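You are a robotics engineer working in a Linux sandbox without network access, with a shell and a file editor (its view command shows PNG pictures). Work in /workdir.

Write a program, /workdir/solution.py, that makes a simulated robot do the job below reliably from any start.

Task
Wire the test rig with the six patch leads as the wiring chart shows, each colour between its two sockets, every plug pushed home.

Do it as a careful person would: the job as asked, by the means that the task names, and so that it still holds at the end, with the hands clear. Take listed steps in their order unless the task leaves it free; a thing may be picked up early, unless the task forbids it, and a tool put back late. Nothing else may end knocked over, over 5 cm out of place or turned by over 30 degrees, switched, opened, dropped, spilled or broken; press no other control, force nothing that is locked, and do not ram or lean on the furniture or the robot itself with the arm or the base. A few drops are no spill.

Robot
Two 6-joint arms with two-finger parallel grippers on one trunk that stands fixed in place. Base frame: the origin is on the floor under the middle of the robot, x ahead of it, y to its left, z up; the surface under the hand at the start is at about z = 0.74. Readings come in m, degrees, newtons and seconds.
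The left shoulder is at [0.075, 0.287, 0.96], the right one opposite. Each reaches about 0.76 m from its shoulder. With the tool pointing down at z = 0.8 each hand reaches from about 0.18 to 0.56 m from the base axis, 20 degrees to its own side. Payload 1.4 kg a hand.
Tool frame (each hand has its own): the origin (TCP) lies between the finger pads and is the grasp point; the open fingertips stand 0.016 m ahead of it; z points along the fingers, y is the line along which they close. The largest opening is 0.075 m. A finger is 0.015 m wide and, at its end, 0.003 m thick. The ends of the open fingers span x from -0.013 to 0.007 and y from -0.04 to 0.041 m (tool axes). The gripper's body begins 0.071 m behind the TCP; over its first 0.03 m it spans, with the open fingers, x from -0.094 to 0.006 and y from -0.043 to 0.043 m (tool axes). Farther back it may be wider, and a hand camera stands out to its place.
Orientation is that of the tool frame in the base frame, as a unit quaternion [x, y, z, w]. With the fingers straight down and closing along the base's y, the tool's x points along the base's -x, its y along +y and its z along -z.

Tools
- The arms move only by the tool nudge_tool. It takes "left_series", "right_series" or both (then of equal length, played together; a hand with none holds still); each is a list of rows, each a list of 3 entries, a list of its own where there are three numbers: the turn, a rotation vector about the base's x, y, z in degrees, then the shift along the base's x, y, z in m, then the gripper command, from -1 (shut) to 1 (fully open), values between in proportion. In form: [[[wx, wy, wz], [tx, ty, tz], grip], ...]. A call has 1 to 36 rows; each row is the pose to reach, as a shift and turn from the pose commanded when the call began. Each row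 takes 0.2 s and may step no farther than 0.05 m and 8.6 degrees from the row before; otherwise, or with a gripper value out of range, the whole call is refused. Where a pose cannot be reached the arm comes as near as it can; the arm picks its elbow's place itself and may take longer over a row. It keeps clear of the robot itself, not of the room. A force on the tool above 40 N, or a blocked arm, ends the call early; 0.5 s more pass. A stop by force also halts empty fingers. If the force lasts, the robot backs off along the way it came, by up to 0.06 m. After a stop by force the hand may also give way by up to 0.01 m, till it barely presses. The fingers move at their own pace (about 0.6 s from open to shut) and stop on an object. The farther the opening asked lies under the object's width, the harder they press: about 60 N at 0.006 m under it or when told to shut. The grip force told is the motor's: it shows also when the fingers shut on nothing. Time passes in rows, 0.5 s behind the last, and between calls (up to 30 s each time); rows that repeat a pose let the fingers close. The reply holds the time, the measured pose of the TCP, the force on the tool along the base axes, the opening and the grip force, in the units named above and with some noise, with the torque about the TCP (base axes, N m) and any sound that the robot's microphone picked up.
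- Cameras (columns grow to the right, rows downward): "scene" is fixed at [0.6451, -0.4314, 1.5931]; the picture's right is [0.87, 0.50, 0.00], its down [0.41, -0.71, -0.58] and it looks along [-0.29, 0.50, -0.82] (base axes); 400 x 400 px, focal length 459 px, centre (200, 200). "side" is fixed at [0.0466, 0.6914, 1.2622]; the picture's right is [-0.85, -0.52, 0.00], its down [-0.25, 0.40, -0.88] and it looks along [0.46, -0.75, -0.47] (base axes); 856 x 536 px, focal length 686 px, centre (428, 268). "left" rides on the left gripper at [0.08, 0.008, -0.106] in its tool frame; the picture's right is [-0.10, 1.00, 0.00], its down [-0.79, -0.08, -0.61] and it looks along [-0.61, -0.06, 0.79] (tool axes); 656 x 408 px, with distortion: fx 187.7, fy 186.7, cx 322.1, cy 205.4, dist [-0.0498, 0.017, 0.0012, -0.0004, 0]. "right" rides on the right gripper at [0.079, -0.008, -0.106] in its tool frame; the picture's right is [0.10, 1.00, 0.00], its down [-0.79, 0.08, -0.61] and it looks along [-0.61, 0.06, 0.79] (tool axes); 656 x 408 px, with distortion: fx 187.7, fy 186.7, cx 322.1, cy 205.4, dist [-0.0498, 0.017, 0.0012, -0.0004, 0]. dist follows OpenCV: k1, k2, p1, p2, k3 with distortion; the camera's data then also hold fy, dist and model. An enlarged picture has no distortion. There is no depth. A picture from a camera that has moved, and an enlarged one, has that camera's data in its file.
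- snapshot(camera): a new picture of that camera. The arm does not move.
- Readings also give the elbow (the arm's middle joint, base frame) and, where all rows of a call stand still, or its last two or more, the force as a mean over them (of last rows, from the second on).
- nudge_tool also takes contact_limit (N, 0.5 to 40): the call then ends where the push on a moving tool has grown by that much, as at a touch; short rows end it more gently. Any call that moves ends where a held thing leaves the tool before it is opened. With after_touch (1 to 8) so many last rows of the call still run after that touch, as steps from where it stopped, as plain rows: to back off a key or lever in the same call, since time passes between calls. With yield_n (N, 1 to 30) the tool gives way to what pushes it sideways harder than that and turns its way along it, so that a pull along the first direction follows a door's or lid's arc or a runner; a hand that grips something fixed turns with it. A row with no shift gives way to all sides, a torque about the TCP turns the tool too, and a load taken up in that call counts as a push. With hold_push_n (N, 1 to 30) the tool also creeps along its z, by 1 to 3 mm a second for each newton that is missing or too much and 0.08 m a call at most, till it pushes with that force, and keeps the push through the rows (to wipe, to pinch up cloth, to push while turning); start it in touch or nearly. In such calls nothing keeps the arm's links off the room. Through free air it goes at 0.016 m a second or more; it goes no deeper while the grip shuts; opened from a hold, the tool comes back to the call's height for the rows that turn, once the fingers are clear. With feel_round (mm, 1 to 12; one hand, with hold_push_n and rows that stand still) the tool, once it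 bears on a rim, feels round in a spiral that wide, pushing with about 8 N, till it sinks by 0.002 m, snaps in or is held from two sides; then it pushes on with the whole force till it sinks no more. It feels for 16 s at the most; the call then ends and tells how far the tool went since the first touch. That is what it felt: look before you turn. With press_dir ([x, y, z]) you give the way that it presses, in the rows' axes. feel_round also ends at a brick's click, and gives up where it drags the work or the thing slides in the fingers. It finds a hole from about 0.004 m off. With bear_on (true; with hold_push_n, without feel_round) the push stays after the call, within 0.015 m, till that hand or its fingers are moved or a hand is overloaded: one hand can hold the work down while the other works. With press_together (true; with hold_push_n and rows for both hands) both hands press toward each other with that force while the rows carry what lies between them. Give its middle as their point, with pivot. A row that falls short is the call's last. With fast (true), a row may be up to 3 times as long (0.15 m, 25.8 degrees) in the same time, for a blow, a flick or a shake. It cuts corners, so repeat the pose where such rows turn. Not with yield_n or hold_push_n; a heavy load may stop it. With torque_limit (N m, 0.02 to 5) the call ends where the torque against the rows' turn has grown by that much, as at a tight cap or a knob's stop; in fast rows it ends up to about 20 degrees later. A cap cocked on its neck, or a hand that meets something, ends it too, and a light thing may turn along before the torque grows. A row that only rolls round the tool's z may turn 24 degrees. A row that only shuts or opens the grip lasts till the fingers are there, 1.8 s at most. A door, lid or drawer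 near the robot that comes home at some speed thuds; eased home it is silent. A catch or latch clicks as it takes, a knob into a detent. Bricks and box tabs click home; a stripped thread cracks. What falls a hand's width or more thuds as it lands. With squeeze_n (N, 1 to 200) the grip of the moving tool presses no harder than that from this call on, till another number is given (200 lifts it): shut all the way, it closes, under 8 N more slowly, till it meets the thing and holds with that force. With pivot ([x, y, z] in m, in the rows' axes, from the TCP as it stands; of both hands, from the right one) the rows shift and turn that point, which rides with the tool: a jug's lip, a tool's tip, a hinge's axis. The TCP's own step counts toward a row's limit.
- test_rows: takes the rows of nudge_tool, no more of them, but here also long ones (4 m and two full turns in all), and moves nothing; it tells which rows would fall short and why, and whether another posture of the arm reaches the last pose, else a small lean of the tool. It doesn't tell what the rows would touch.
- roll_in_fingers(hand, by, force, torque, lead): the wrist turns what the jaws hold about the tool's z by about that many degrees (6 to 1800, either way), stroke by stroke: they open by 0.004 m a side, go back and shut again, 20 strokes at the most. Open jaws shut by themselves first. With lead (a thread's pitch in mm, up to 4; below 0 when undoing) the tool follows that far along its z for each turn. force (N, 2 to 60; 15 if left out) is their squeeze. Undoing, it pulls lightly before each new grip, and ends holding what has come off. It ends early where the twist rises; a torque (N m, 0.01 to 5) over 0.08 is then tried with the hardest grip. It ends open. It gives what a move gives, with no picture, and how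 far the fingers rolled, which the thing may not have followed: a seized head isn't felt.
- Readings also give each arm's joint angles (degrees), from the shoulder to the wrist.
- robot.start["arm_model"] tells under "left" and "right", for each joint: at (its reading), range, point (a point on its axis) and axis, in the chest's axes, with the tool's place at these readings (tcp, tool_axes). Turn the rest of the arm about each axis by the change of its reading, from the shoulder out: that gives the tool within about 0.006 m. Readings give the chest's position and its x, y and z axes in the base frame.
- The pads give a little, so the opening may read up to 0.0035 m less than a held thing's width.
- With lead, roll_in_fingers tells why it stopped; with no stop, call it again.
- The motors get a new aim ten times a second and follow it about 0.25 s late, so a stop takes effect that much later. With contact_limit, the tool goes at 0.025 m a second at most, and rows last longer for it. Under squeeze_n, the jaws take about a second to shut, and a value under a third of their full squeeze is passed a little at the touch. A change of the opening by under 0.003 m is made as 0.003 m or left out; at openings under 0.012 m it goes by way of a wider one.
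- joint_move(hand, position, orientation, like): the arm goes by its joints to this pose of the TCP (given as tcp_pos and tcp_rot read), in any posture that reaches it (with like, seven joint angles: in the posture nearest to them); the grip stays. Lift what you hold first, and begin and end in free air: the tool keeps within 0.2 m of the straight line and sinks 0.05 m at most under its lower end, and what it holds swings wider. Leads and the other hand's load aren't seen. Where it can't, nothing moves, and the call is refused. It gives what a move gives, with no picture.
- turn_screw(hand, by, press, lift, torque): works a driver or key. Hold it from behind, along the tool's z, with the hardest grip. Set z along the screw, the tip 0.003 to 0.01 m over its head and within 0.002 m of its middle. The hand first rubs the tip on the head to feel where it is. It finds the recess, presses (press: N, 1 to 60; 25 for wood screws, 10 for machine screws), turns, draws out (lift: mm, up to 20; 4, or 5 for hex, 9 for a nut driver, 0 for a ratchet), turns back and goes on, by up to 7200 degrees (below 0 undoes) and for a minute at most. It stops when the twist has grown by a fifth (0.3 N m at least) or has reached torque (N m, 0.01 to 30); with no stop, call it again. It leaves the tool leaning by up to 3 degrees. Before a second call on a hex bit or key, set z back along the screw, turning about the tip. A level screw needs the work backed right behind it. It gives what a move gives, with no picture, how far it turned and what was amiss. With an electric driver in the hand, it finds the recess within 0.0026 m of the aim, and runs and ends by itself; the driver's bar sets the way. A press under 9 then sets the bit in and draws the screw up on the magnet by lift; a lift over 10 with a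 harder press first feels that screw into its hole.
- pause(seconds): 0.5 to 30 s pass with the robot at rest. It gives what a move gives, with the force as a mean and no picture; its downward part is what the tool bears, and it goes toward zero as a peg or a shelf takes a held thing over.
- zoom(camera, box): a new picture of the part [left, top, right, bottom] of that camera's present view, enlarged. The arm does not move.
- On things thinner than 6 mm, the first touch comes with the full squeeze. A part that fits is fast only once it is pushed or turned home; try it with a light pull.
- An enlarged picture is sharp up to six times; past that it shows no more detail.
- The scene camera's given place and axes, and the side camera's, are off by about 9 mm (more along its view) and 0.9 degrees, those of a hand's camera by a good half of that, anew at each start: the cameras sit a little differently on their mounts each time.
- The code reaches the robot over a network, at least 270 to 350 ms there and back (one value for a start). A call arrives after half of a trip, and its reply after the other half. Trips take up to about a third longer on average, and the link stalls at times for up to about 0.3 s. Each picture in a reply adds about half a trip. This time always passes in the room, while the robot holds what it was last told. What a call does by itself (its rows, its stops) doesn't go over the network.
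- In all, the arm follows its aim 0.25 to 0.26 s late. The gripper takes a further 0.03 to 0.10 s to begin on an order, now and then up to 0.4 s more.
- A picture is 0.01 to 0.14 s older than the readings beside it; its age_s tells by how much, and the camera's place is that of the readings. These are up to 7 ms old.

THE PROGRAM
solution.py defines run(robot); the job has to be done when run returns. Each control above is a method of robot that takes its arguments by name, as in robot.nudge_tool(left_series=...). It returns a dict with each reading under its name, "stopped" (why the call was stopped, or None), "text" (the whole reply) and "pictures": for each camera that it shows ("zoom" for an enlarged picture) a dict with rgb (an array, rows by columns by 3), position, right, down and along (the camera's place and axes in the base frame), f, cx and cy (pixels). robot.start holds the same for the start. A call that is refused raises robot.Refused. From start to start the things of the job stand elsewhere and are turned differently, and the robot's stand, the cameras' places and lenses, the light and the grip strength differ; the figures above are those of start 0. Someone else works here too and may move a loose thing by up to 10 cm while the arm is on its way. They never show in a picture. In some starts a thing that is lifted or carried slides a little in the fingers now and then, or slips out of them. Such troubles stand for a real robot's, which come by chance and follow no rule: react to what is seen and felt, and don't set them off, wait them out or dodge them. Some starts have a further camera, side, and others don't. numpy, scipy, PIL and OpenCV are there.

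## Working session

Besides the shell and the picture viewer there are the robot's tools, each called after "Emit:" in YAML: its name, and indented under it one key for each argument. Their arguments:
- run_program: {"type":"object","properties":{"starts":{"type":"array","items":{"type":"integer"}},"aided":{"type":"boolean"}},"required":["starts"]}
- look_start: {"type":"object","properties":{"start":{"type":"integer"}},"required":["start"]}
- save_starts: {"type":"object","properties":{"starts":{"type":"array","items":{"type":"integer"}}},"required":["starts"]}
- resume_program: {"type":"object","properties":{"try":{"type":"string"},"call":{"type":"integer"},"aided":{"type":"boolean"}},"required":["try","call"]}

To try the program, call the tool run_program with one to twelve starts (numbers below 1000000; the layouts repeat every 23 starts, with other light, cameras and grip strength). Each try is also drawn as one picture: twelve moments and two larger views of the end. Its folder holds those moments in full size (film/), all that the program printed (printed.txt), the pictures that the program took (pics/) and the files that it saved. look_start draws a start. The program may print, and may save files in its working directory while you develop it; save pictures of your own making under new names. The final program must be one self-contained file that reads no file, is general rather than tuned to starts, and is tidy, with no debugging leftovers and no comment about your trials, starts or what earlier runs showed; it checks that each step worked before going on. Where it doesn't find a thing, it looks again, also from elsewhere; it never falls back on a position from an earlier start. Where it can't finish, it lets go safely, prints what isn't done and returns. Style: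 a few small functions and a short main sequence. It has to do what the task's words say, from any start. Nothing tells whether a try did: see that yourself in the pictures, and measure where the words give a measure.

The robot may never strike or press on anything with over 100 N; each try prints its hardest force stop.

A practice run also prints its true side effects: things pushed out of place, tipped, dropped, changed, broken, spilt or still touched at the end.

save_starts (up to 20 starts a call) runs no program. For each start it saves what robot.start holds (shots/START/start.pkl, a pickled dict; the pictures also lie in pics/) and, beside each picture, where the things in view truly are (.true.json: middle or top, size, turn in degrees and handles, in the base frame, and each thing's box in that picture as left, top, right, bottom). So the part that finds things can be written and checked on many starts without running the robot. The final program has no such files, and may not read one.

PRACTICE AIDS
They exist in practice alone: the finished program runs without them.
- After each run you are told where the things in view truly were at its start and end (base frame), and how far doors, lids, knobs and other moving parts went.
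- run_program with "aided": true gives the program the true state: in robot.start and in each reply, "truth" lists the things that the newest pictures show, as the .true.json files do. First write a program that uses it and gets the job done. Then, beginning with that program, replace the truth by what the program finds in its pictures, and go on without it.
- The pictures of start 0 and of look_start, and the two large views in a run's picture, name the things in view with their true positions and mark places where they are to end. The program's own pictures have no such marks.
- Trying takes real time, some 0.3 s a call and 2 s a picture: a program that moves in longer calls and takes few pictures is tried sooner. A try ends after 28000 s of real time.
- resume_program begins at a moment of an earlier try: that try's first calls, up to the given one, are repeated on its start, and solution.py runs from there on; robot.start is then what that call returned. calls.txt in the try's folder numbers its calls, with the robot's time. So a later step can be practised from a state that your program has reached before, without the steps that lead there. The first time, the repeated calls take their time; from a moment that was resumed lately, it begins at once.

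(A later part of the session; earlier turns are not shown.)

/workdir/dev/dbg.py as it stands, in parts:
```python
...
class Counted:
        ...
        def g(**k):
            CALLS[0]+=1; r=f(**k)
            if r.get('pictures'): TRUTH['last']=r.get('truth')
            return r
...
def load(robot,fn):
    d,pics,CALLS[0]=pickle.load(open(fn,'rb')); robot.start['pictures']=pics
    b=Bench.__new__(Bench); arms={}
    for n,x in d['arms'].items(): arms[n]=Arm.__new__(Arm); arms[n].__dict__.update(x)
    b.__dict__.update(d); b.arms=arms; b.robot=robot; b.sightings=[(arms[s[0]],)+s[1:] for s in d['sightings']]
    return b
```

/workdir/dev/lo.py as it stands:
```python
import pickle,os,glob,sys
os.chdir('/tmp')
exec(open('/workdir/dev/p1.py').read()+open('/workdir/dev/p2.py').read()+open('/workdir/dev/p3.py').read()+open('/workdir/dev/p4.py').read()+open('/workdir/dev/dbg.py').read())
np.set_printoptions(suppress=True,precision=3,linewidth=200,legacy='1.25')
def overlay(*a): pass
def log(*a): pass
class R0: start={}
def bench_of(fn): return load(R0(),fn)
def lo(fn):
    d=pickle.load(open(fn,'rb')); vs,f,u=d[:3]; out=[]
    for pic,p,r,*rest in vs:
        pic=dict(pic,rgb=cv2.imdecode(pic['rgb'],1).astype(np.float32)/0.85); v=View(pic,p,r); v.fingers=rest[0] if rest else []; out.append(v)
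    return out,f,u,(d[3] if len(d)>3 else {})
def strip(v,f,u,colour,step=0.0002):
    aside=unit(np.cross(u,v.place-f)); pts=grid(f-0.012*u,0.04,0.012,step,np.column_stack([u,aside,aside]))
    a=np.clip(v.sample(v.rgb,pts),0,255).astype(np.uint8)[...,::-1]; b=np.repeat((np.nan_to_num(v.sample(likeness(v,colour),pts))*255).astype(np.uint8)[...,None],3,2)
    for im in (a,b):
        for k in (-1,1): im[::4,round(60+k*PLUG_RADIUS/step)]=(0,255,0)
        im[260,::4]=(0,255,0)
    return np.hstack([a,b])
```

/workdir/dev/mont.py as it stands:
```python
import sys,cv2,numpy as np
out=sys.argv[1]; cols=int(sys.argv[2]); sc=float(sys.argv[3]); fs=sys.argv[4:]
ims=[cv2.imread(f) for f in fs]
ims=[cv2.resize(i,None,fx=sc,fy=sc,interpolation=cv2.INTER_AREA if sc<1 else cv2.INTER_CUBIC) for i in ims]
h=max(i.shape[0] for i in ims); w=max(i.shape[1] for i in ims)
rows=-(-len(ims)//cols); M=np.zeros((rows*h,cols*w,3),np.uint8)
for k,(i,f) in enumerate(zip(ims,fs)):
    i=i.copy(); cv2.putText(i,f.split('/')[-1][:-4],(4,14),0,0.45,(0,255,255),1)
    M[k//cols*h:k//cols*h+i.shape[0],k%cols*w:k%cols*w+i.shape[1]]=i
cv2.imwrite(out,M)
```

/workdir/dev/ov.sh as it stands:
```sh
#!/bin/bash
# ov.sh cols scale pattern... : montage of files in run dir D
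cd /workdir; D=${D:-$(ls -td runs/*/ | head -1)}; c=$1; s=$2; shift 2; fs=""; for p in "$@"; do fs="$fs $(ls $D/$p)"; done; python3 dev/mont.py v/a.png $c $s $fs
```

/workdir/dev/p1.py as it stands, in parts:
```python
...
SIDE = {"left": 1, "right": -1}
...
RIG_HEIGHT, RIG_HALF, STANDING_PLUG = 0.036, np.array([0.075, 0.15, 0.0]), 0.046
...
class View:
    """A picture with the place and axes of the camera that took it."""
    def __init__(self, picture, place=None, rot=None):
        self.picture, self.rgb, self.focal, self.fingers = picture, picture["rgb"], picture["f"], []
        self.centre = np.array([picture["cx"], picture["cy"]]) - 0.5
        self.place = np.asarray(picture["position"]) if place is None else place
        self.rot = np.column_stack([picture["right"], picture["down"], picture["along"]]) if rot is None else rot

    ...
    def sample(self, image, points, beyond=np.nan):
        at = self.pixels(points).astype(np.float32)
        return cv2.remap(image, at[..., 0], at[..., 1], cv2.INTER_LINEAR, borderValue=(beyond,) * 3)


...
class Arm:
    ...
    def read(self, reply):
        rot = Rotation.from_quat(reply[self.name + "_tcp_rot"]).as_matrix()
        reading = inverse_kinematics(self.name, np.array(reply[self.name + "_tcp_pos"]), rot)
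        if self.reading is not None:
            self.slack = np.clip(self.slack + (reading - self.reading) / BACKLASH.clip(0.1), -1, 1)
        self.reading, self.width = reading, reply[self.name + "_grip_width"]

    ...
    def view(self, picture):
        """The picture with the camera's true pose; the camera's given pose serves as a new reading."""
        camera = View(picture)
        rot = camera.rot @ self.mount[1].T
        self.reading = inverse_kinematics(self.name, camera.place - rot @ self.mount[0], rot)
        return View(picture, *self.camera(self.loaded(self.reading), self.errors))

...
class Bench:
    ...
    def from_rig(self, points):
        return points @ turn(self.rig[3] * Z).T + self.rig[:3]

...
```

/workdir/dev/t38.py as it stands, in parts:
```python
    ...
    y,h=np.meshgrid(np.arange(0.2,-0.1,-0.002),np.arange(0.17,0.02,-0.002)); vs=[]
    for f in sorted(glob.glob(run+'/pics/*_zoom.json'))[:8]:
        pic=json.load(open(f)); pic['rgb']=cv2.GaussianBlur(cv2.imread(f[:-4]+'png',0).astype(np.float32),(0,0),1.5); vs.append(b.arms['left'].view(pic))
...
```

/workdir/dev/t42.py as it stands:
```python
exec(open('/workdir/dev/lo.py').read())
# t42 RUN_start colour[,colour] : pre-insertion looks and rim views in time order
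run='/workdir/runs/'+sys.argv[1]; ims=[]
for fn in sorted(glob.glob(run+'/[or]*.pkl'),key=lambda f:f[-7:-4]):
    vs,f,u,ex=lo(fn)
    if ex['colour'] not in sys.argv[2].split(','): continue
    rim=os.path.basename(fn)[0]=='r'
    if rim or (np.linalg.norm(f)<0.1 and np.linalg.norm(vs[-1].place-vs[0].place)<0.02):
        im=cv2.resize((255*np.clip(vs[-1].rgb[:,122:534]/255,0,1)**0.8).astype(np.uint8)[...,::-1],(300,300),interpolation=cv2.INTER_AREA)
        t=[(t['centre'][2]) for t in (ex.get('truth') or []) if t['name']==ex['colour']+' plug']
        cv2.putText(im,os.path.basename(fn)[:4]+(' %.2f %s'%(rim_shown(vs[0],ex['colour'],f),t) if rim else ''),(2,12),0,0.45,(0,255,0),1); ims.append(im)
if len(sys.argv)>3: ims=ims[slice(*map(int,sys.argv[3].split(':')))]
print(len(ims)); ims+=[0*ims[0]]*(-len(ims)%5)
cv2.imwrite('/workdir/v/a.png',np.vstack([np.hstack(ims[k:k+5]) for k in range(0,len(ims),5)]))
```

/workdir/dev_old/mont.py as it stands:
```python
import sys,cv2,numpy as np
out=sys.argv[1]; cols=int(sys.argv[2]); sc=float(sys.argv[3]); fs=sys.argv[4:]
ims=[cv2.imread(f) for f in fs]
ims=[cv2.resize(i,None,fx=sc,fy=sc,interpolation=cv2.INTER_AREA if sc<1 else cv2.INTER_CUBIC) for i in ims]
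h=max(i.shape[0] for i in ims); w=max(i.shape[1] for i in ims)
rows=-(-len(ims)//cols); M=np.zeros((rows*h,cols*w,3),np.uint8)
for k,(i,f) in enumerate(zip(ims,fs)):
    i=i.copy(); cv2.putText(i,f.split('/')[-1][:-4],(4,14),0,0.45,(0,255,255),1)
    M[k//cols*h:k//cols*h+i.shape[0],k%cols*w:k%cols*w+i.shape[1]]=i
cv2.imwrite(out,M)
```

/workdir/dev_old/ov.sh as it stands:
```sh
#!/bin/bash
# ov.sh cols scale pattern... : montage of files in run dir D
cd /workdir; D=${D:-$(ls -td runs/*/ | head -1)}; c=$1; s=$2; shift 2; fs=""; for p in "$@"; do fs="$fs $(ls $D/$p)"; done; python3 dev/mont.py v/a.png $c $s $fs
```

View /workdir/v/a.png

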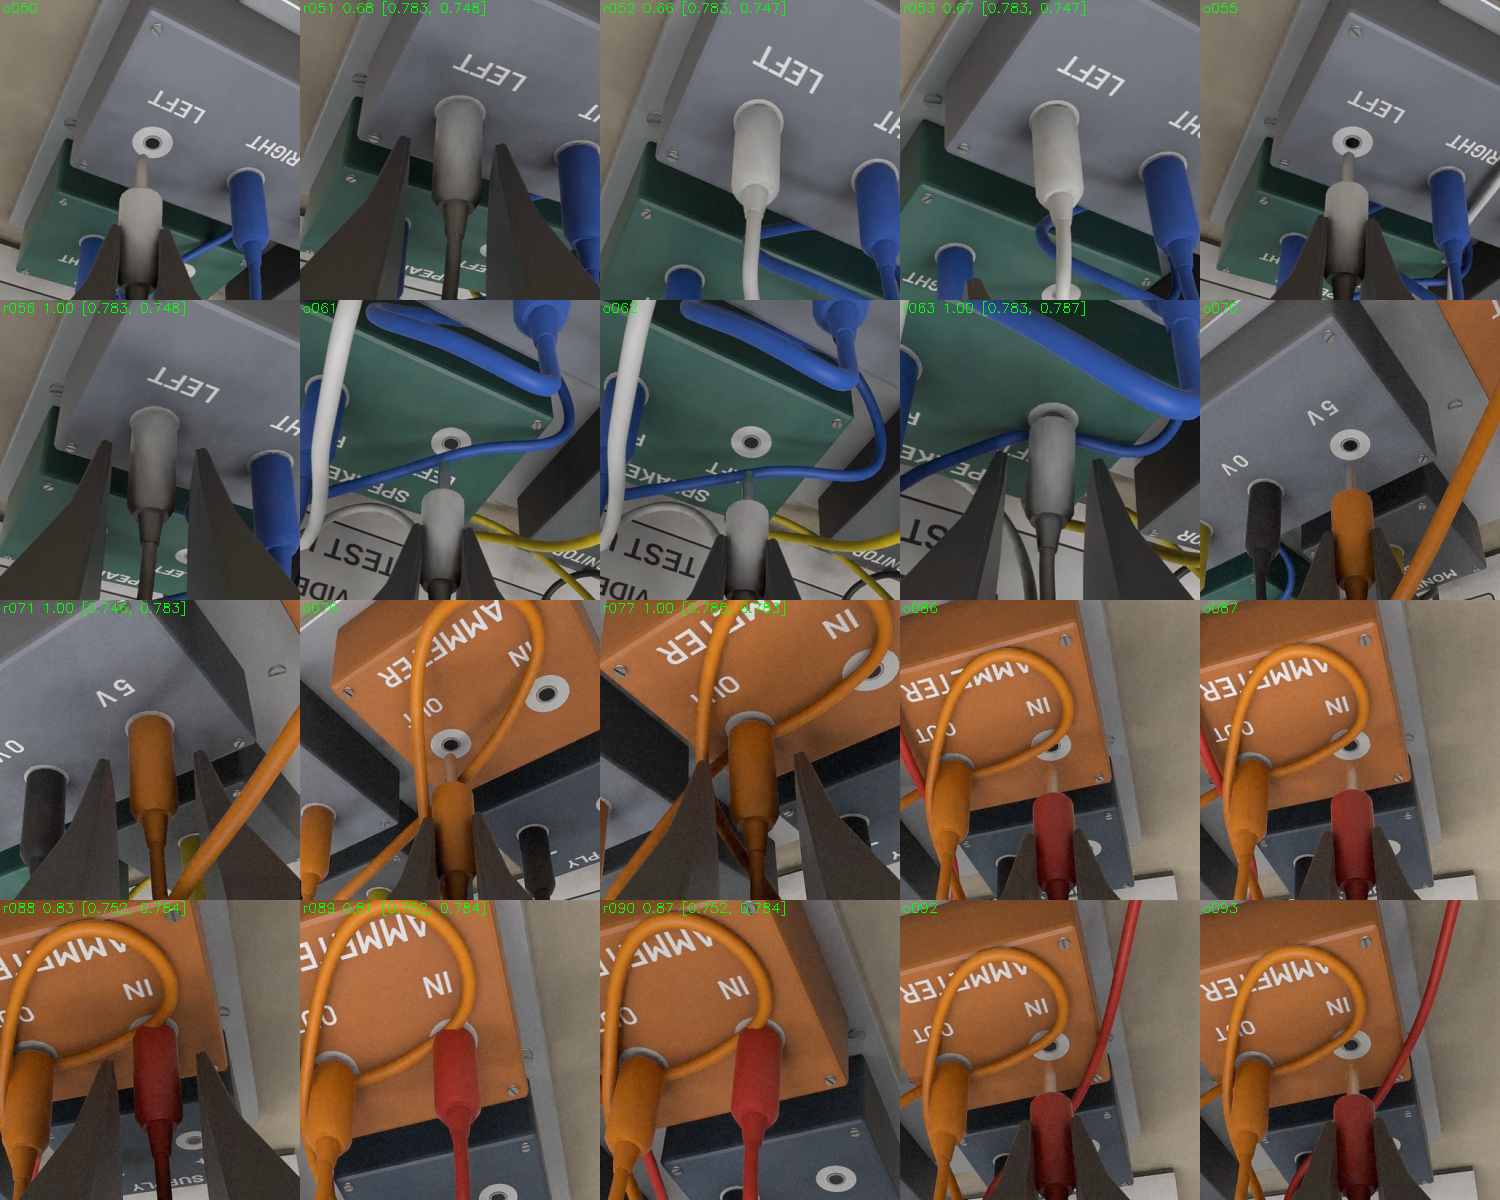

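```bash
cd /workdir && python3 dev/t42.py 032_start122 white 0:15; grep -n "^== .*white speaker" -A42 runs/032_start122/log.txt | grep -v "option\|located" | cut -c1-130 | head -42
```

```text
10
181:== 774.2 white speaker left right 0.0253 20 190 [0.5631, -0.1878, 0.7765]
184-  shut 790.7 right 78.1708 [0.0012] [-1.0756, -0.3479, -0.2855] 0.0106
185-  meeting 0.5466 [0.3491, -0.2358, 0.88] [0.28, -0.12, 0.9] [0.2745, 0.2304, -0.9336] 1
186-  held [-0.111, 0.5763, -0.2619] slant 78.3 78.5 0.063 0.5
187-  vise 811.0 [0.0017] [-0.0019, -0.0, 0.0126] 0.0104
188-  regrip 820.8 [0.0038] [3.285, 0.0, 1.9716] 0.0104
189-  held [2.4664, 0.3006, 5.6611] slant 20.0 20.4 0.1781 0.4375
190-  ring [0.0, 0.0, 0.0] 0.72
191-  own ring 0.2434999942779541
192-  sweep 845.0 [0.7595, -0.6648, -1.1779] [6.0, 2.0, -0.2]
193-  held [2.4399, 0.0708, 5.3366] slant 20.4 20.8 0.2873 0.3125
194-  ring [0.0, 0.0, 0.0] 0.72
195-  own ring 0.4584999978542328
196-  down 0 [0.0, 0.0, 0.0] [3.4772, -0.4039, 0.0] -3.9154
197-  push 854.6 11 [0.0, 0.0] [2.4148, -1.0676, -2.4022] [4.3, 1.7, 11.4] 0.0104
198-  in 0 [2.3148, -1.387, -8.4022]
199-  push 856.8 22 [0.0, 0.0] [1.2997, -1.9855, 5.7425] [-3.0, 0.0, 22.9] 0.0104
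200-  push 858.6 27 [0.0, 0.0] [3.2429, -0.8108, 0.8402] [2.3, 0.7, 26.6] 0.0104
201-  push 860.5 30 [2.0, 0.0] [2.988, -0.4003, 0.5723] [2.0, 0.5, 30.2] 0.0104
202-  push 862.3 30 [-2.0, 0.0] [3.2808, -3.7352, 0.717] [-2.6, -2.5, 28.7] 0.0104
203-  push 864.5 30 [0.0, 2.0] [3.8757, -1.2466, 0.415] [-4.2, -1.4, 30.5] 0.0104
204-  push 867.8 30 [-0.0, -2.0] [2.3495, -3.0391, 0.5363] [3.2, -0.2, 30.3] 0.0104
205-  push 870.6 30 [1.0, 1.0] [3.5423, -0.4639, 0.5518] [-4.6, -1.1, 28.5] 0.0104
206-  push 873.0 30 [-1.0, -1.0] [2.7178, -3.8415, 0.5109] [3.3, -1.2, 30.4] 0.0104
207-  push 875.9 30 [-1.0, 1.0] [3.7075, -3.4786, 0.4065] [-4.2, -1.7, 29.4] 0.0104
208-  push 878.9 30 [1.0, -1.0] [2.2383, -0.6666, 0.4497] [1.5, 0.5, 31.2] 0.0104
209-  push 880.8 33 [4.0, 0.0] [2.3259, -0.7647, 0.6516] [-0.6, -0.7, 32.7] 0.0104
210-  push 883.0 33 [-4.0, 0.0] [3.1317, -3.9049, 0.6861] [-2.5, -2.6, 31.8] 0.0104
211-  push 886.0 33 [0.0, 4.0] [3.1965, -1.0682, 0.3781] [-4.4, -1.6, 31.9] 0.0104
212-  push 891.0 33 [-0.0, -4.0] [0.1564, -4.1439, 0.6197] [4.0, -0.3, 32.6] 0.0104
213-  push 895.1 33 [3.0, 3.0] [2.5814, -0.7654, -0.1748] [-4.3, -0.7, 32.1] 0.0104
214-  push 898.6 33 [-3.0, -3.0] [0.7267, -4.3717, 0.2888] [0.9, -1.4, 33.7] 0.0104
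215-  push 902.6 33 [-3.0, 3.0] [2.8975, -3.0676, -0.0914] [-4.9, -2.8, 31.7] 0.0104
216-  push 907.2 33 [3.0, -3.0] [-0.1415, -1.1446, 0.3832] [3.0, 0.5, 33.5] 0.0104
217-  push 911.2 2 [0.0, 0.0] [1.995, -1.4825, 3.3718] [-6.0, -2.3, 1.8] 0.0104
218-  push 913.3 -6 [0.0, 0.0] [-13.4703, 0.1534, 14.284] [-0.5, -0.3, -2.0] 0.0104
219-SETBACK 914.7 the plug does not snap home
220-  lay down right 0.1927 [0.3291, -0.2358, 0.7464] [0.0, -1.0, -0.0]
221:== 928.5 white speaker left right 0.0301 20 190 [0.5631, -0.1878, 0.7765]
225-  shut 949.4 right -64.7152 [0.0015] [2.685, 1.8317, 1.1085] 0.0104
226-  meeting 0.4713 [0.3491, -0.2358, 0.88] [0.34, -0.12, 0.9] [0.7319, 0.129, -0.6691] -1
227-  held [-1.1032, 0.8354, 0.8426] slant -64.3 -63.9 -0.1696 0.25
```

View /workdir/v/a.png

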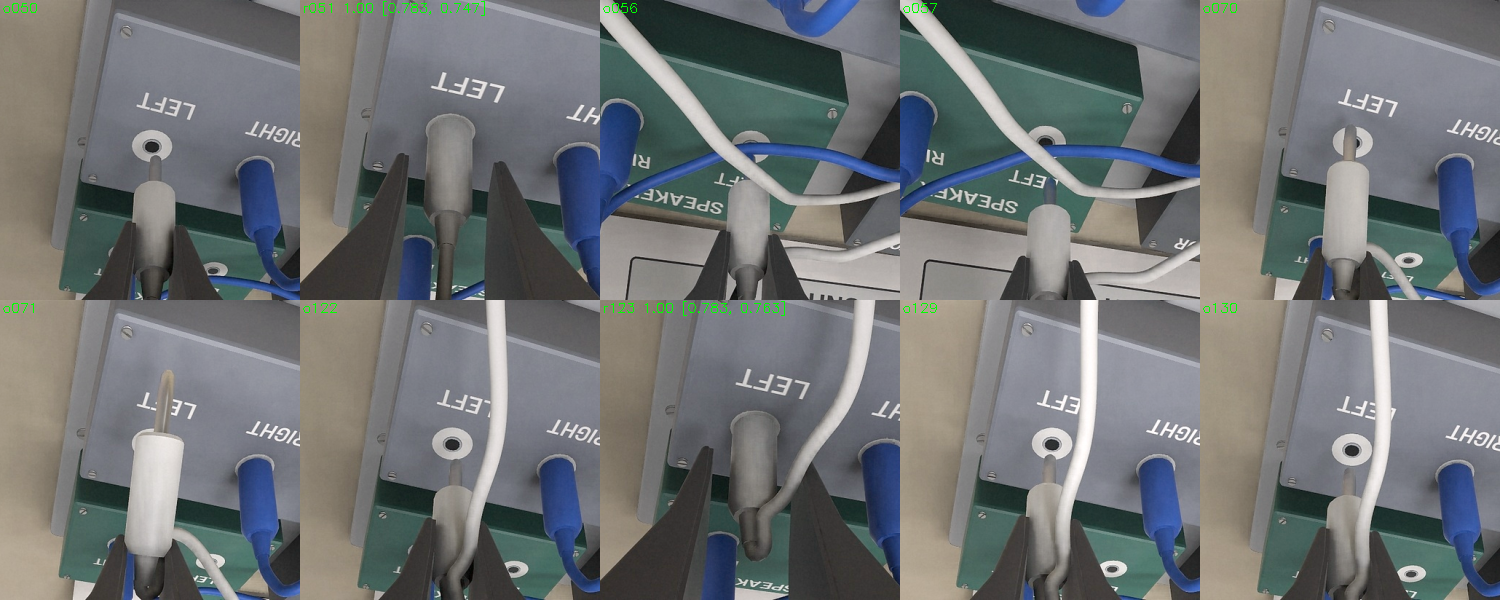

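```bash
cd /workdir && sed -n '219,$p' runs/032_start122/log.txt | grep -v "option\|  push\|lay out\|meeting" | awk '/^== .*orange/{skip=1} /^== .*white/{skip=0} !skip' | cut -c1-110 | head -75; ls runs/032_start122/o0[5-9]*.jpg | xargs -n1 basename | sed 's/.jpg//' | tr '\n' ' '; D=runs/032_start122 dev/ov.sh 3 0.62 "o05[3-5]*.jpg" "o05[89]*.jpg" "o06*.jpg" "o07[0-2]*.jpg"
```

```text
SETBACK 914.7 the plug does not snap home
  lay down right 0.1927 [0.3291, -0.2358, 0.7464] [0.0, -1.0, -0.0]
== 928.5 white speaker left right 0.0301 20 190 [0.5631, -0.1878, 0.7765]
  located [0.4222, -0.1953, 0.7489] [0.8858, -0.464, -0.005] up 0.0025 0.6394 0.5
  shut 949.4 right -64.7152 [0.0015] [2.685, 1.8317, 1.1085] 0.0104
  held [-1.1032, 0.8354, 0.8426] slant -64.3 -63.9 -0.1696 0.25
SETBACK 957.3 the plug is not seen in the fingers
  lay down right 0.313 [0.3291, -0.2658, 0.7464] [-0.0, -1.0, -0.0]
== 979.3 white speaker left right 0.0824 20 190 [0.5631, -0.1878, 0.7765]
  located [0.4248, -0.2054, 0.7486] [0.8792, -0.4764, -0.0046] up 0.0022 0.6453 0.5
  shut 999.1 right -64.736 [0.0004] [1.2116, 1.062, 2.2149] 0.0104
  held [0.3785, -1.2219, -0.0909] slant -64.5 -64.4 -0.1266 0.1875
SETBACK 1007.3 the plug is not seen in the fingers
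  lay down right 0.3262 [0.3291, -0.2358, 0.7464] [0.0, 1.0, 0.0]
== 1031.4 white speaker left right 0.0652 20 180 [0.5631, -0.1878, 0.7765]
  located [0.4033, -0.2064, 0.7457] [-0.5219, -0.8496, 0.0764] up -0.0007 0.7011 0.75
  shut 1056.8 right 99.3825 [0.0016] [2.5842, 0.497, 4.2172] 0.011
  held [1.8406, 0.1076, -1.3699] slant 99.8 100.7 0.0716 0.5625
  vise 1072.2 [0.0014] [-0.0002, -0.0, 0.0122] 0.0
SETBACK 1072.2 the helping hand missed the plug
  lay down right 0.2427 [0.3291, -0.2058, 0.7464] [-0.0, -1.0, 0.0]
== again 1093.1 left
NOTE 1124.0 None ['heard: pop']
  held [-0.0285, 0.0199, -0.0616] slant 25.0 25.0 -0.0534 0.0
  ring [-0.3213, 0.2974, 0.0] 0.7305
  own ring 0.7324000000953674
  sweep 1149.6 [8.3342, 3.2077, 3.8939] [3.5, 0.8, -0.5]
  held [4.1846, 0.8095, 8.8041] slant 25.0 25.1 0.0065 0.125
  ring [0.0, 0.0, 0.0] 0.72
  own ring 0.49140000343322754
  down 0 [0.0, 0.0, 0.0] [-6.5316, -0.3895, 0.0] 1.2796
  in 0 [9.5126, -1.6662, -23.9397]
SETBACK 1211.0 the plug does not snap home
  lay down right 0.2339 [0.3291, -0.2358, 0.7464] [0.0, 1.0, -0.0]
== 1225.8 white left right 0.0772 20 190 [0.4991, -0.2358, 0.7765]
  located [0.3279, -0.1894, 0.7594] [0.0436, 0.9989, -0.0164] up 0.013 0.6747 0.9375
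  shut 1245.1 right 89.0599 [0.0014] [-1.3546, -0.094, -1.1055] 0.0103
  held [0.624, 0.057, 0.1839] slant 89.1 88.9 0.0974 0.375
  vise 1272.2 [0.0029] [0.001, -0.0, 0.0205] 0.0
SETBACK 1272.2 the helping hand missed the plug
  lay down right 0.171 [0.3291, -0.2358, 0.7464] [0.0, -1.0, -0.0]
== 1292.6 white left right 0.1248 20 180 [0.4991, -0.2358, 0.7765]
  located [0.317, -0.2214, 0.7466] [-0.5051, 0.863, -0.0077] up 0.0002 0.7374 0.875
  shut 1319.6 right 89.5604 [0.0018] [-0.2979, 1.1099, -0.6115] 0.0108
  held [0.1182, 0.4249, -0.1706] slant 89.4 89.7 0.0262 0.1875
SETBACK 1341.0 the plug is not seen in the fingers
  lay down right 0.2022 [0.3291, -0.2358, 0.7464] [-0.0, -1.0, -0.0]
== 1361.9 white left right 0.0844 20 170 [0.4991, -0.2358, 0.7765]
  located [0.3335, -0.2249, 0.7467] [0.6904, 0.7234, -0.0044] up 0.0003 0.655 1.0
  shut 1379.7 right -64.7457 [0.0017] [-0.9076, -0.2758, 0.8971] 0.0104
  held [0.2691, -0.8802, 0.1479] slant -64.9 -64.6 -0.2611 0.25
SETBACK 1395.1 the plug is not seen in the fingers
  lay down right 0.2424 [0.3291, -0.2358, 0.7464] [0.2588, -0.9659, 0.0]
== 1792.8 white left right 0.0222 20 190 [0.4991, -0.2358, 0.7765]
  located [0.3428, -0.241, 0.7462] [0.8984, -0.4389, 0.0138] up -0.0002 0.6497 1.0
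  shut 1810.2 right -60.793 [0.001] [-0.384, -0.2368, 2.2613] 0.0104
  held [3.1532, 1.4309, -3.3292] slant -60.5 -62.1 -0.0044 0.5
  vise 1832.0 [0.0026] [-0.0018, -0.0, 0.0106] 0.0104
  regrip 1842.3 [0.0013] [-0.3595, -0.0, 1.164] 0.0106
  held [-0.3493, 0.3886, -0.7709] slant 20.0 19.9 -0.1061 1.0
  ring [0.3804, -0.1312, 0.0] 0.8921
  own ring 0.9010999798774719
  down 0 [0.0, 0.0, 0.0] [1.2212, 0.3082, 0.0] -0.2928
  in 0 [0.6262, -0.2436, -7.8487]
NOTE 1872.1 None ['heard: snap']
  rim 1.0
STATE 938 left
== 1880.4 white speaker left right 0.0253 20 190 [0.5631, -0.1878, 0.7765]
  located [0.252, -0.4364, 0.7369] [-1.0, 0.0027, 0.0049] up -0.0095 0.7193 1.0
  located [0.2517, -0.436, 0.7385] [-1.0, 0.0046, 0.0072] up -0.0079 0.7205 1.0
SETBACK 1901.8 no loose plug lies within reach
== again 1908.3 left
NOTE 1930.8 None ['heard: pop']
  held [-0.0677, 0.6838, -0.6273] slant 20.0 20.2 -0.1187 0.6875
  ring [0.329, -0.1775, 0.0] 0.7591
o050_white o052_scene o053_white o054_white o055_scene o056_white o057_white o058_scene o059_white o060_white o061_scene o062_white o063_white o064_scene o065_white o066_white o067_scene o068_scene o069_scene o070_white o071_white o072_scene o073_white o074_scene o075_white o076_scene o077_scene o078_white o079_scene o080_white o081_scene o082_white o083_scene o084_white o085_scene o086_orange o087_scene o088_orange o089_scene o090_orange o091_scene o092_scene o093_orange o095_scene o096_orange o097_orange o098_scene o099_orange 
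```

View /workdir/v/a.png

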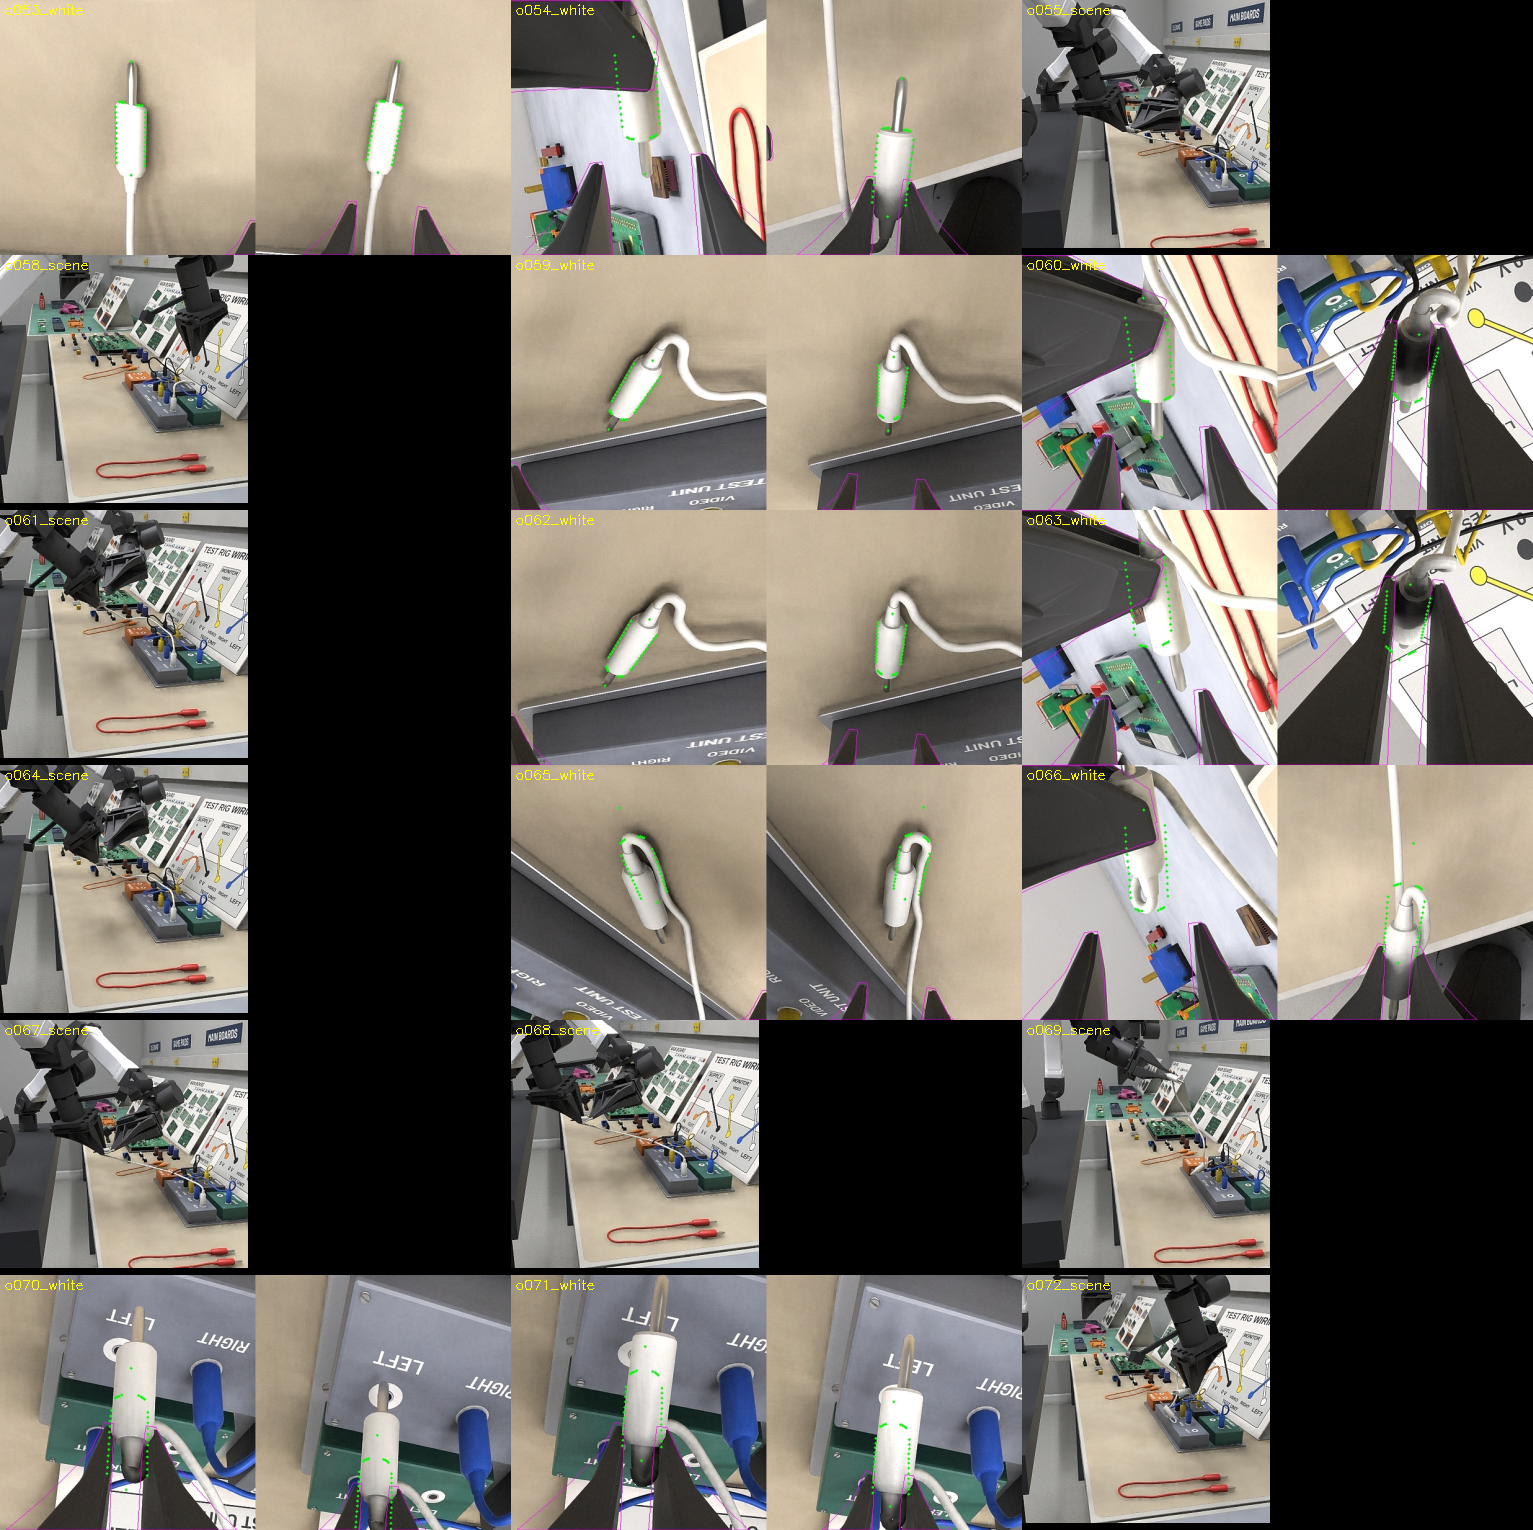

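```bash
cd /workdir && grep -v "option\|  push\|meeting\|calib\|held\|ring\|down\|vise\|regrip\|  in \|NOTE" runs/032_start98/log.txt | cut -c1-140 | head -64 | tail -62; ls runs/032_start98/*scene.jpg | wc -l; python3 dev/mont.py v/a.png 7 0.52 $(ls runs/032_start98/*scene.jpg | head -35)
```

```text
== 134.7 yellow video left 0.0647 20 150 [0.501, 0.02, 0.7763]
  located [0.313, -0.0346, 0.746] [-0.4759, -0.8795, 0.0046] up -0.0002 0.9621 1.0
  shut 157.9 left 90.2658 [0.0006] [-0.8628, 0.9073, 1.2739] 0.0106
  lay out left [0.331, -0.08] [-0.0, -1.0] 0.1394 [0.3259, -0.0155, 1.1086] [-0.0358, -0.9937, 0.1064] [0.0381, 0.9933, -0.1093]
  lay out left [0.331, 0.1] [-0.9048, 0.4258] 0.0323 [0.3896, 0.0845, 1.0962] [-0.9236, 0.3353, 0.1858] [0.6675, 0.7255, 0.1677]
  rim 1.0
STATE 103 video
== 232.4 yellow monitor video left 0.1356 25 160 [0.5609, 0.0803, 0.7763]
  located [0.3695, 0.0065, 0.7454] [-0.8229, 0.5681, -0.0116] up -0.0008 0.9524 0.6875
  shut 252.2 left 89.3362 [0.0018] [1.7349, 1.1472, 3.6531] 0.0103
  rim 1.0
STATE 146 monitor video
== 315.9 black 0 V left 0.0694 20 160 [0.4982, 0.0589, 0.7763]
  located [0.3832, 0.0646, 0.7449] [-0.1813, 0.9832, 0.0191] up -0.0013 0.7875 0.625
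  shut 336.3 left 91.0926 [0.0015] [1.3084, 0.8442, 2.1199] 0.0106
  lay out left [0.331, -0.0411] [-0.0, -1.0] 0.0423 [0.3271, 0.0248, 1.1073] [-0.0327, -0.9879, 0.1519] [0.0431, 0.9843, -0.171]
  lay out left [0.331, 0.1389] [-0.9021, 0.4314] 0.046 [0.3901, 0.1236, 1.0962] [-0.9236, 0.3353, 0.1858] [0.6675, 0.7255, 0.1677]
  rim 1.0
STATE 198 0 V
== 409.6 black supply - left 0.0404 20 170 [0.5549, 0.1661, 0.7763]
  located [0.3567, 0.0726, 0.7457] [-0.9411, 0.3366, -0.0303] up -0.0004 0.8211 0.75
  shut 427.0 left 88.2614 [0.0011] [-1.4634, 1.5007, -0.3137] 0.0106
  rim 1.0
STATE 237 supply -
== 483.5 blue right right 0.0512 20 210 [0.5037, -0.0189, 0.7763]
  located [0.5691, -0.1135, 0.7459] [0.9889, 0.1459, 0.0293] up -0.0003 0.9436 0.75
  shut 505.5 right -61.678 [0.0017] [-0.5681, 0.6101, 1.9979] 0.0106
  lay out right [0.331, -0.1189] [-0.0, -1.0] 0.091 [0.3424, -0.06, 1.1201] [-0.2675, -0.9621, -0.0534] [-0.0429, -0.8751, -0.4821]
  lay out right [0.331, -0.0989] [-0.9074, -0.4203] 0.0671 [0.3708, -0.0621, 1.0803] [-0.71, -0.5736, 0.4084] [-0.4178, 0.7695, -0.483]
  rim 1.0
STATE 290 right
== 585.5 blue speaker right right 0.2139 30 200 [0.57, -0.0494, 0.7763]
  located [0.3101, -0.0681, 0.7461] [-0.9647, 0.2633, 0.0] up -0.0001 0.9961 0.6875
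  shut 605.6 right 90.0005 [0.0014] [0.0269, -0.179, -0.4347] 0.0106
  rim 1.0
STATE 337 speaker right
== 675.3 white left left 0.328 30 160 [0.5064, -0.0578, 0.7763]
  located [0.4861, 0.2963, 0.7453] [0.8958, 0.4444, 0.0027] up -0.0009 0.9141 1.0
  shut 695.5 left -60.1519 [0.0018] [-2.2724, -0.755, 2.9374] 0.0103
  lay out left [0.331, 0.0422] [0.0, 1.0] 0.12 [0.3334, -0.0167, 1.1152] [-0.1435, 0.9891, 0.0336] [0.1097, 0.9079, -0.4045]
  lay out left [0.331, 0.0222] [-0.9099, 0.4149] 0.1005 [0.358, -0.0246, 1.0739] [-0.5174, 0.6883, 0.5085] [-0.4521, -0.8354, -0.3125]
  rim 0.6721000075340271
  rim 1.0
STATE 385 left
== 765.4 white speaker left left 0.3102 35 150 [0.5669, -0.0055, 0.7763]
  located [0.2861, -0.0211, 0.7461] [-0.9227, -0.3855, -0.0034] up -0.0001 0.8317 0.875
  shut 785.0 left 89.8038 [0.0031] [0.2828, -1.3737, 0.4835] 0.0103
  sweep 834.1 [3.5499, -0.1266, 1.4354] [5.5, -3.0, 0.2]
  rim 0.5609999895095825
  rim 0.8245000243186951
  rim 0.7824000120162964
== again 859.6 speaker left
  rim 0.5906000137329102
  rim 0.8105000257492065
  rim 0.7771000266075134
== again 914.0 speaker left
  rim 0.6866999864578247
  rim 0.7677000164985657
  rim 0.7609999775886536
STATE 495 speaker left
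== 969.9 orange 5 V left 0.0563 20 160 [0.4955, 0.0978, 0.7763]
  located [0.5368, 0.3435, 0.7445] [0.9934, 0.1144, 0.0057] up -0.0017 0.9455 1.0
47
```

View /workdir/v/a.png

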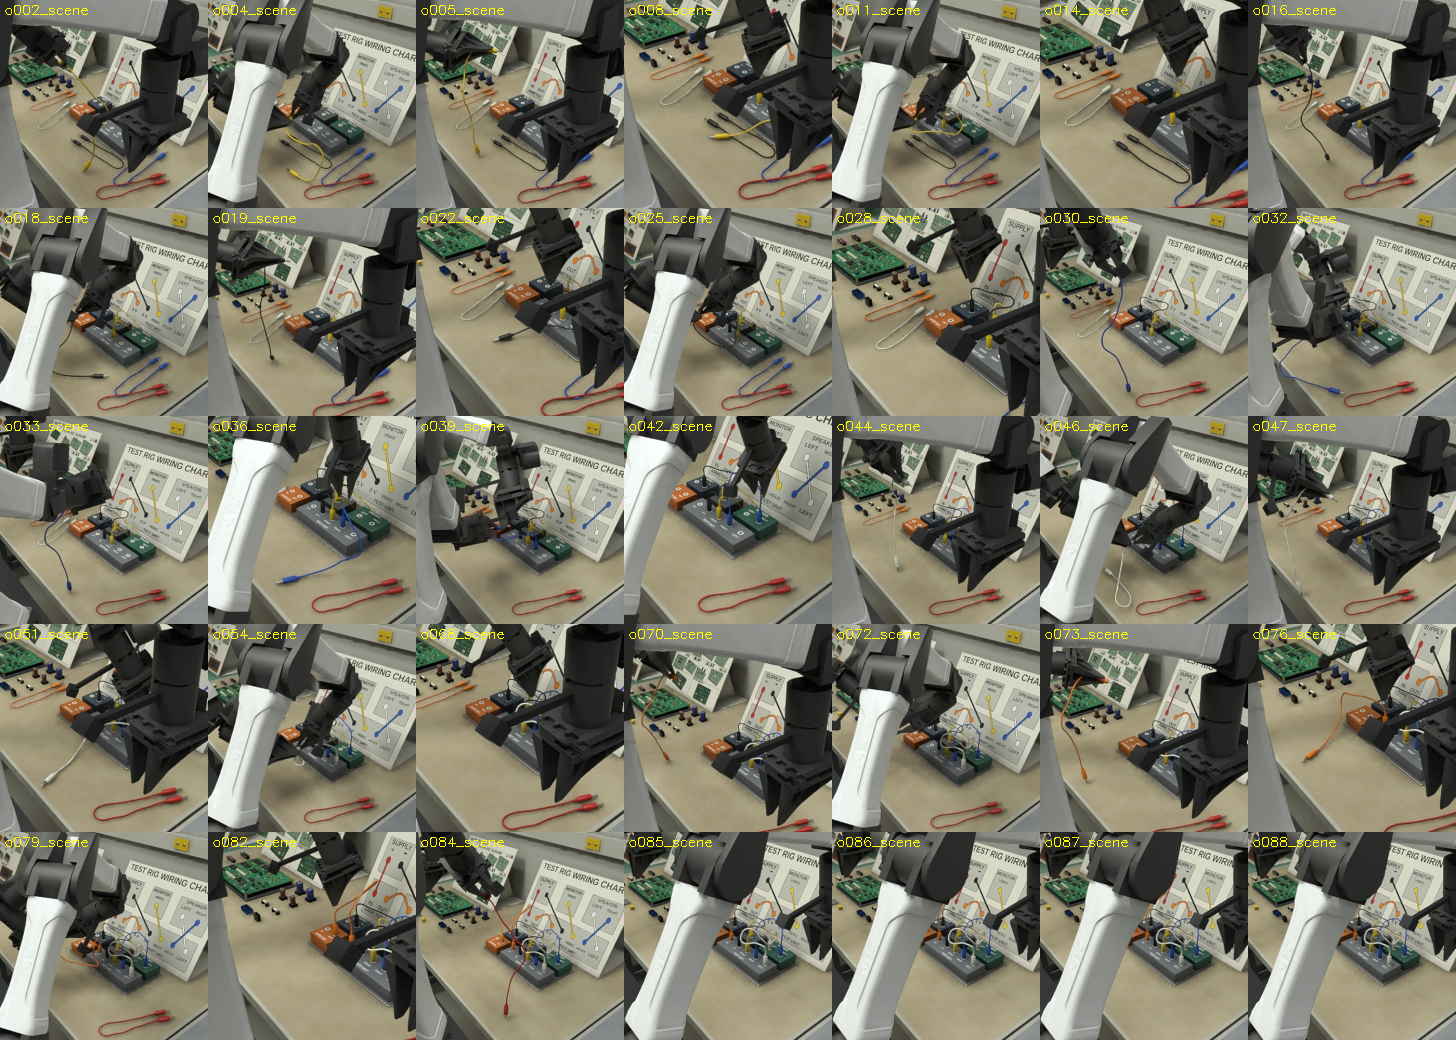

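```bash
cd /workdir && grep -n "^== .* red" -A12 runs/032_start98/log.txt | head -16 | cut -c1-170; grep -n "thud" runs/032_*/log.txt | cut -c1-150 | head; python3 - <<'EOT'
exec(open('/workdir/dev/lo.py').read())
import json
run='/workdir/runs/032_start98'
L=open(run+'/calls.txt').read().split('\n'); 
st=sorted(int(f.split('_')[-1][:-4]) for f in glob.glob(run+'/state_*.pkl')); print(st)
print('\n'.join(l[:90] for l in L[st[-1]:st[-1]+26]))
EOT
ls runs/032_start98/pics | grep zoom.png | tail -130 | head -20 | tr '\n' ' '
```

```text
300:== 1144.2 red ammeter in left 0.0423 20 170 [0.4886, 0.1976, 0.7763]
301-  option 0.8986 [0.487, -0.2245] [0.94, -0.34] right 0.075
302-  option 0.865 [0.493, -0.2005] [0.94, -0.34] right 0.075
303-  located [0.499, -0.2288, 0.7453] [0.9419, -0.3352, 0.0224] up -0.0009 0.963 0.9375
304-  shut 1162.2 right -61.285 [0.0016] [-0.8371, -0.2428, 2.6068] 0.0106
305-  lay out right [0.331, -0.1] [-0.0, -1.0] 0.1141 [0.3333, -0.0394, 1.1158] [-0.136, -0.9905, 0.0197] [0.1097, -0.9079, -0.4045]
306-  lay down right 0.0718 [0.331, 0.08, 0.7462] [0.0, 1.0, -0.0]
307-NOTE 1186.9 None ['heard: thud, thud, thud']
308-SETBACK 1215.5 no loose plug lies within reach
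309:== 1222.5 red ammeter in left 0.0677 20 170 [0.4886, 0.1976, 0.7763]
310-SETBACK 1253.5 no loose plug lies within reach
311:== 1260.8 red ammeter in left 0.1161 20 180 [0.4886, 0.1976, 0.7763]
312-SETBACK 1291.7 no loose plug lies within reach
313:== 1298.8 red ammeter in left 0.082 20 160 [0.4886, 0.1976, 0.7763]
314-SETBACK 1329.4 no loose plug lies within reach
315:== 1336.5 red ammeter in left 0.0456 20 170 [0.4886, 0.1976, 0.7763]
runs/032_start98/log.txt:307:NOTE 1186.9 None ['heard: thud, thud, thud']
[52, 103, 146, 198, 237, 290, 337, 385, 495, 545, 588]
589 1147.7 s nudge_tool
590 1149.7 s nudge_tool
591 1150.1 s zoom
592 1153.7 s nudge_tool
593 1154.0 s zoom
594 1155.5 s nudge_tool
595 1155.8 s zoom
596 1159.0 s nudge_tool
597 1160.7 s nudge_tool
598 1162.2 s nudge_tool
599 1163.8 s nudge_tool
600 1168.9 s nudge_tool
601 1170.6 s nudge_tool
602 1172.7 s nudge_tool
603 1173.1 s zoom
604 1177.0 s nudge_tool
605 1179.0 s nudge_tool
606 1180.5 s nudge_tool
607 1182.2 s nudge_tool
608 1186.9 s nudge_tool
609 1189.6 s nudge_tool
610 1190.0 s zoom
611 1192.9 s nudge_tool
612 1193.2 s zoom
613 1197.6 s nudge_tool
614 1198.0 s zoom
645_zoom.png 647_zoom.png 649_zoom.png 657_zoom.png 665_zoom.png 667_zoom.png 669_zoom.png 671_zoom.png 673_zoom.png 676_zoom.png 678_zoom.png 679_zoom.png 686_zoom.png 688_zoom.png 690_zoom.png 693_zoom.png 695_zoom.png 698_zoom.png 700_zoom.png 701_zoom.png 
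```

```bash
cd /workdir && cat > dev/t43.py <<'EOT'
exec(open('/workdir/dev/lo.py').read())
import json
ims=[]
for s in (98,106,110,122,127,116):
    run=f'/workdir/runs/032_start{s}'
    b=bench_of(min(glob.glob(run+'/state_*.pkl'),key=lambda f:int(f.split('_')[-1][:-4])))
    x,y=np.meshgrid(np.arange(0.25,-0.36,-0.002),np.arange(0.5,-0.45,-0.002),indexing='ij')
    pts=b.from_rig(np.stack([x,y,0*x-RIG_HEIGHT],-1)); acc=[]
    fs=sorted(glob.glob(run+'/pics/*_zoom.json'),key=lambda f:int(os.path.basename(f).split('_')[0]))
    fs=[f for f in fs if int(os.path.basename(f).split('_')[0])<=min(int(g.split('_')[-1][:-4]) for g in glob.glob(run+'/state_*.pkl'))][-4:]
    for f,n in zip(fs,('left','left','right','right')):
        pic=json.load(open(f)); pic['rgb']=cv2.imread(f[:-4]+'png').astype(np.float32)
        n=min(SIDE,key=lambda n:np.linalg.norm(View(pic).place-b.arms[n].view(pic).place)+0.2*(abs(b.arms[n].reading[0])>70))
        v=View(pic) if 0 else b.arms['right' if pic['position'][1]<b.rig[1]/2+0.05 else 'left'].view(pic)
        acc.append(v.sample(pic['rgb'],pts))
    im=np.nan_to_num(np.nanmax(acc,axis=0)).astype(np.uint8)
    for xx in (0,-0.1,-0.2,-0.3): im[round((0.25-xx)/0.002),::3]=(0,0,255)
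    cv2.putText(im,'%d %.3f'%(s,b.rig[0]),(2,12),0,0.5,(0,255,0),1); ims.append(im)
cv2.imwrite('/workdir/v/a.png',np.vstack([np.hstack(ims[k:k+3]) for k in range(0,len(ims),3)]))
EOT
python3 dev/t43.py 2>&1 | grep -v -i warn | tail -3
```

```text
  im=np.nan_to_num(np.nanmax(acc,axis=0)).astype(np.uint8)
```

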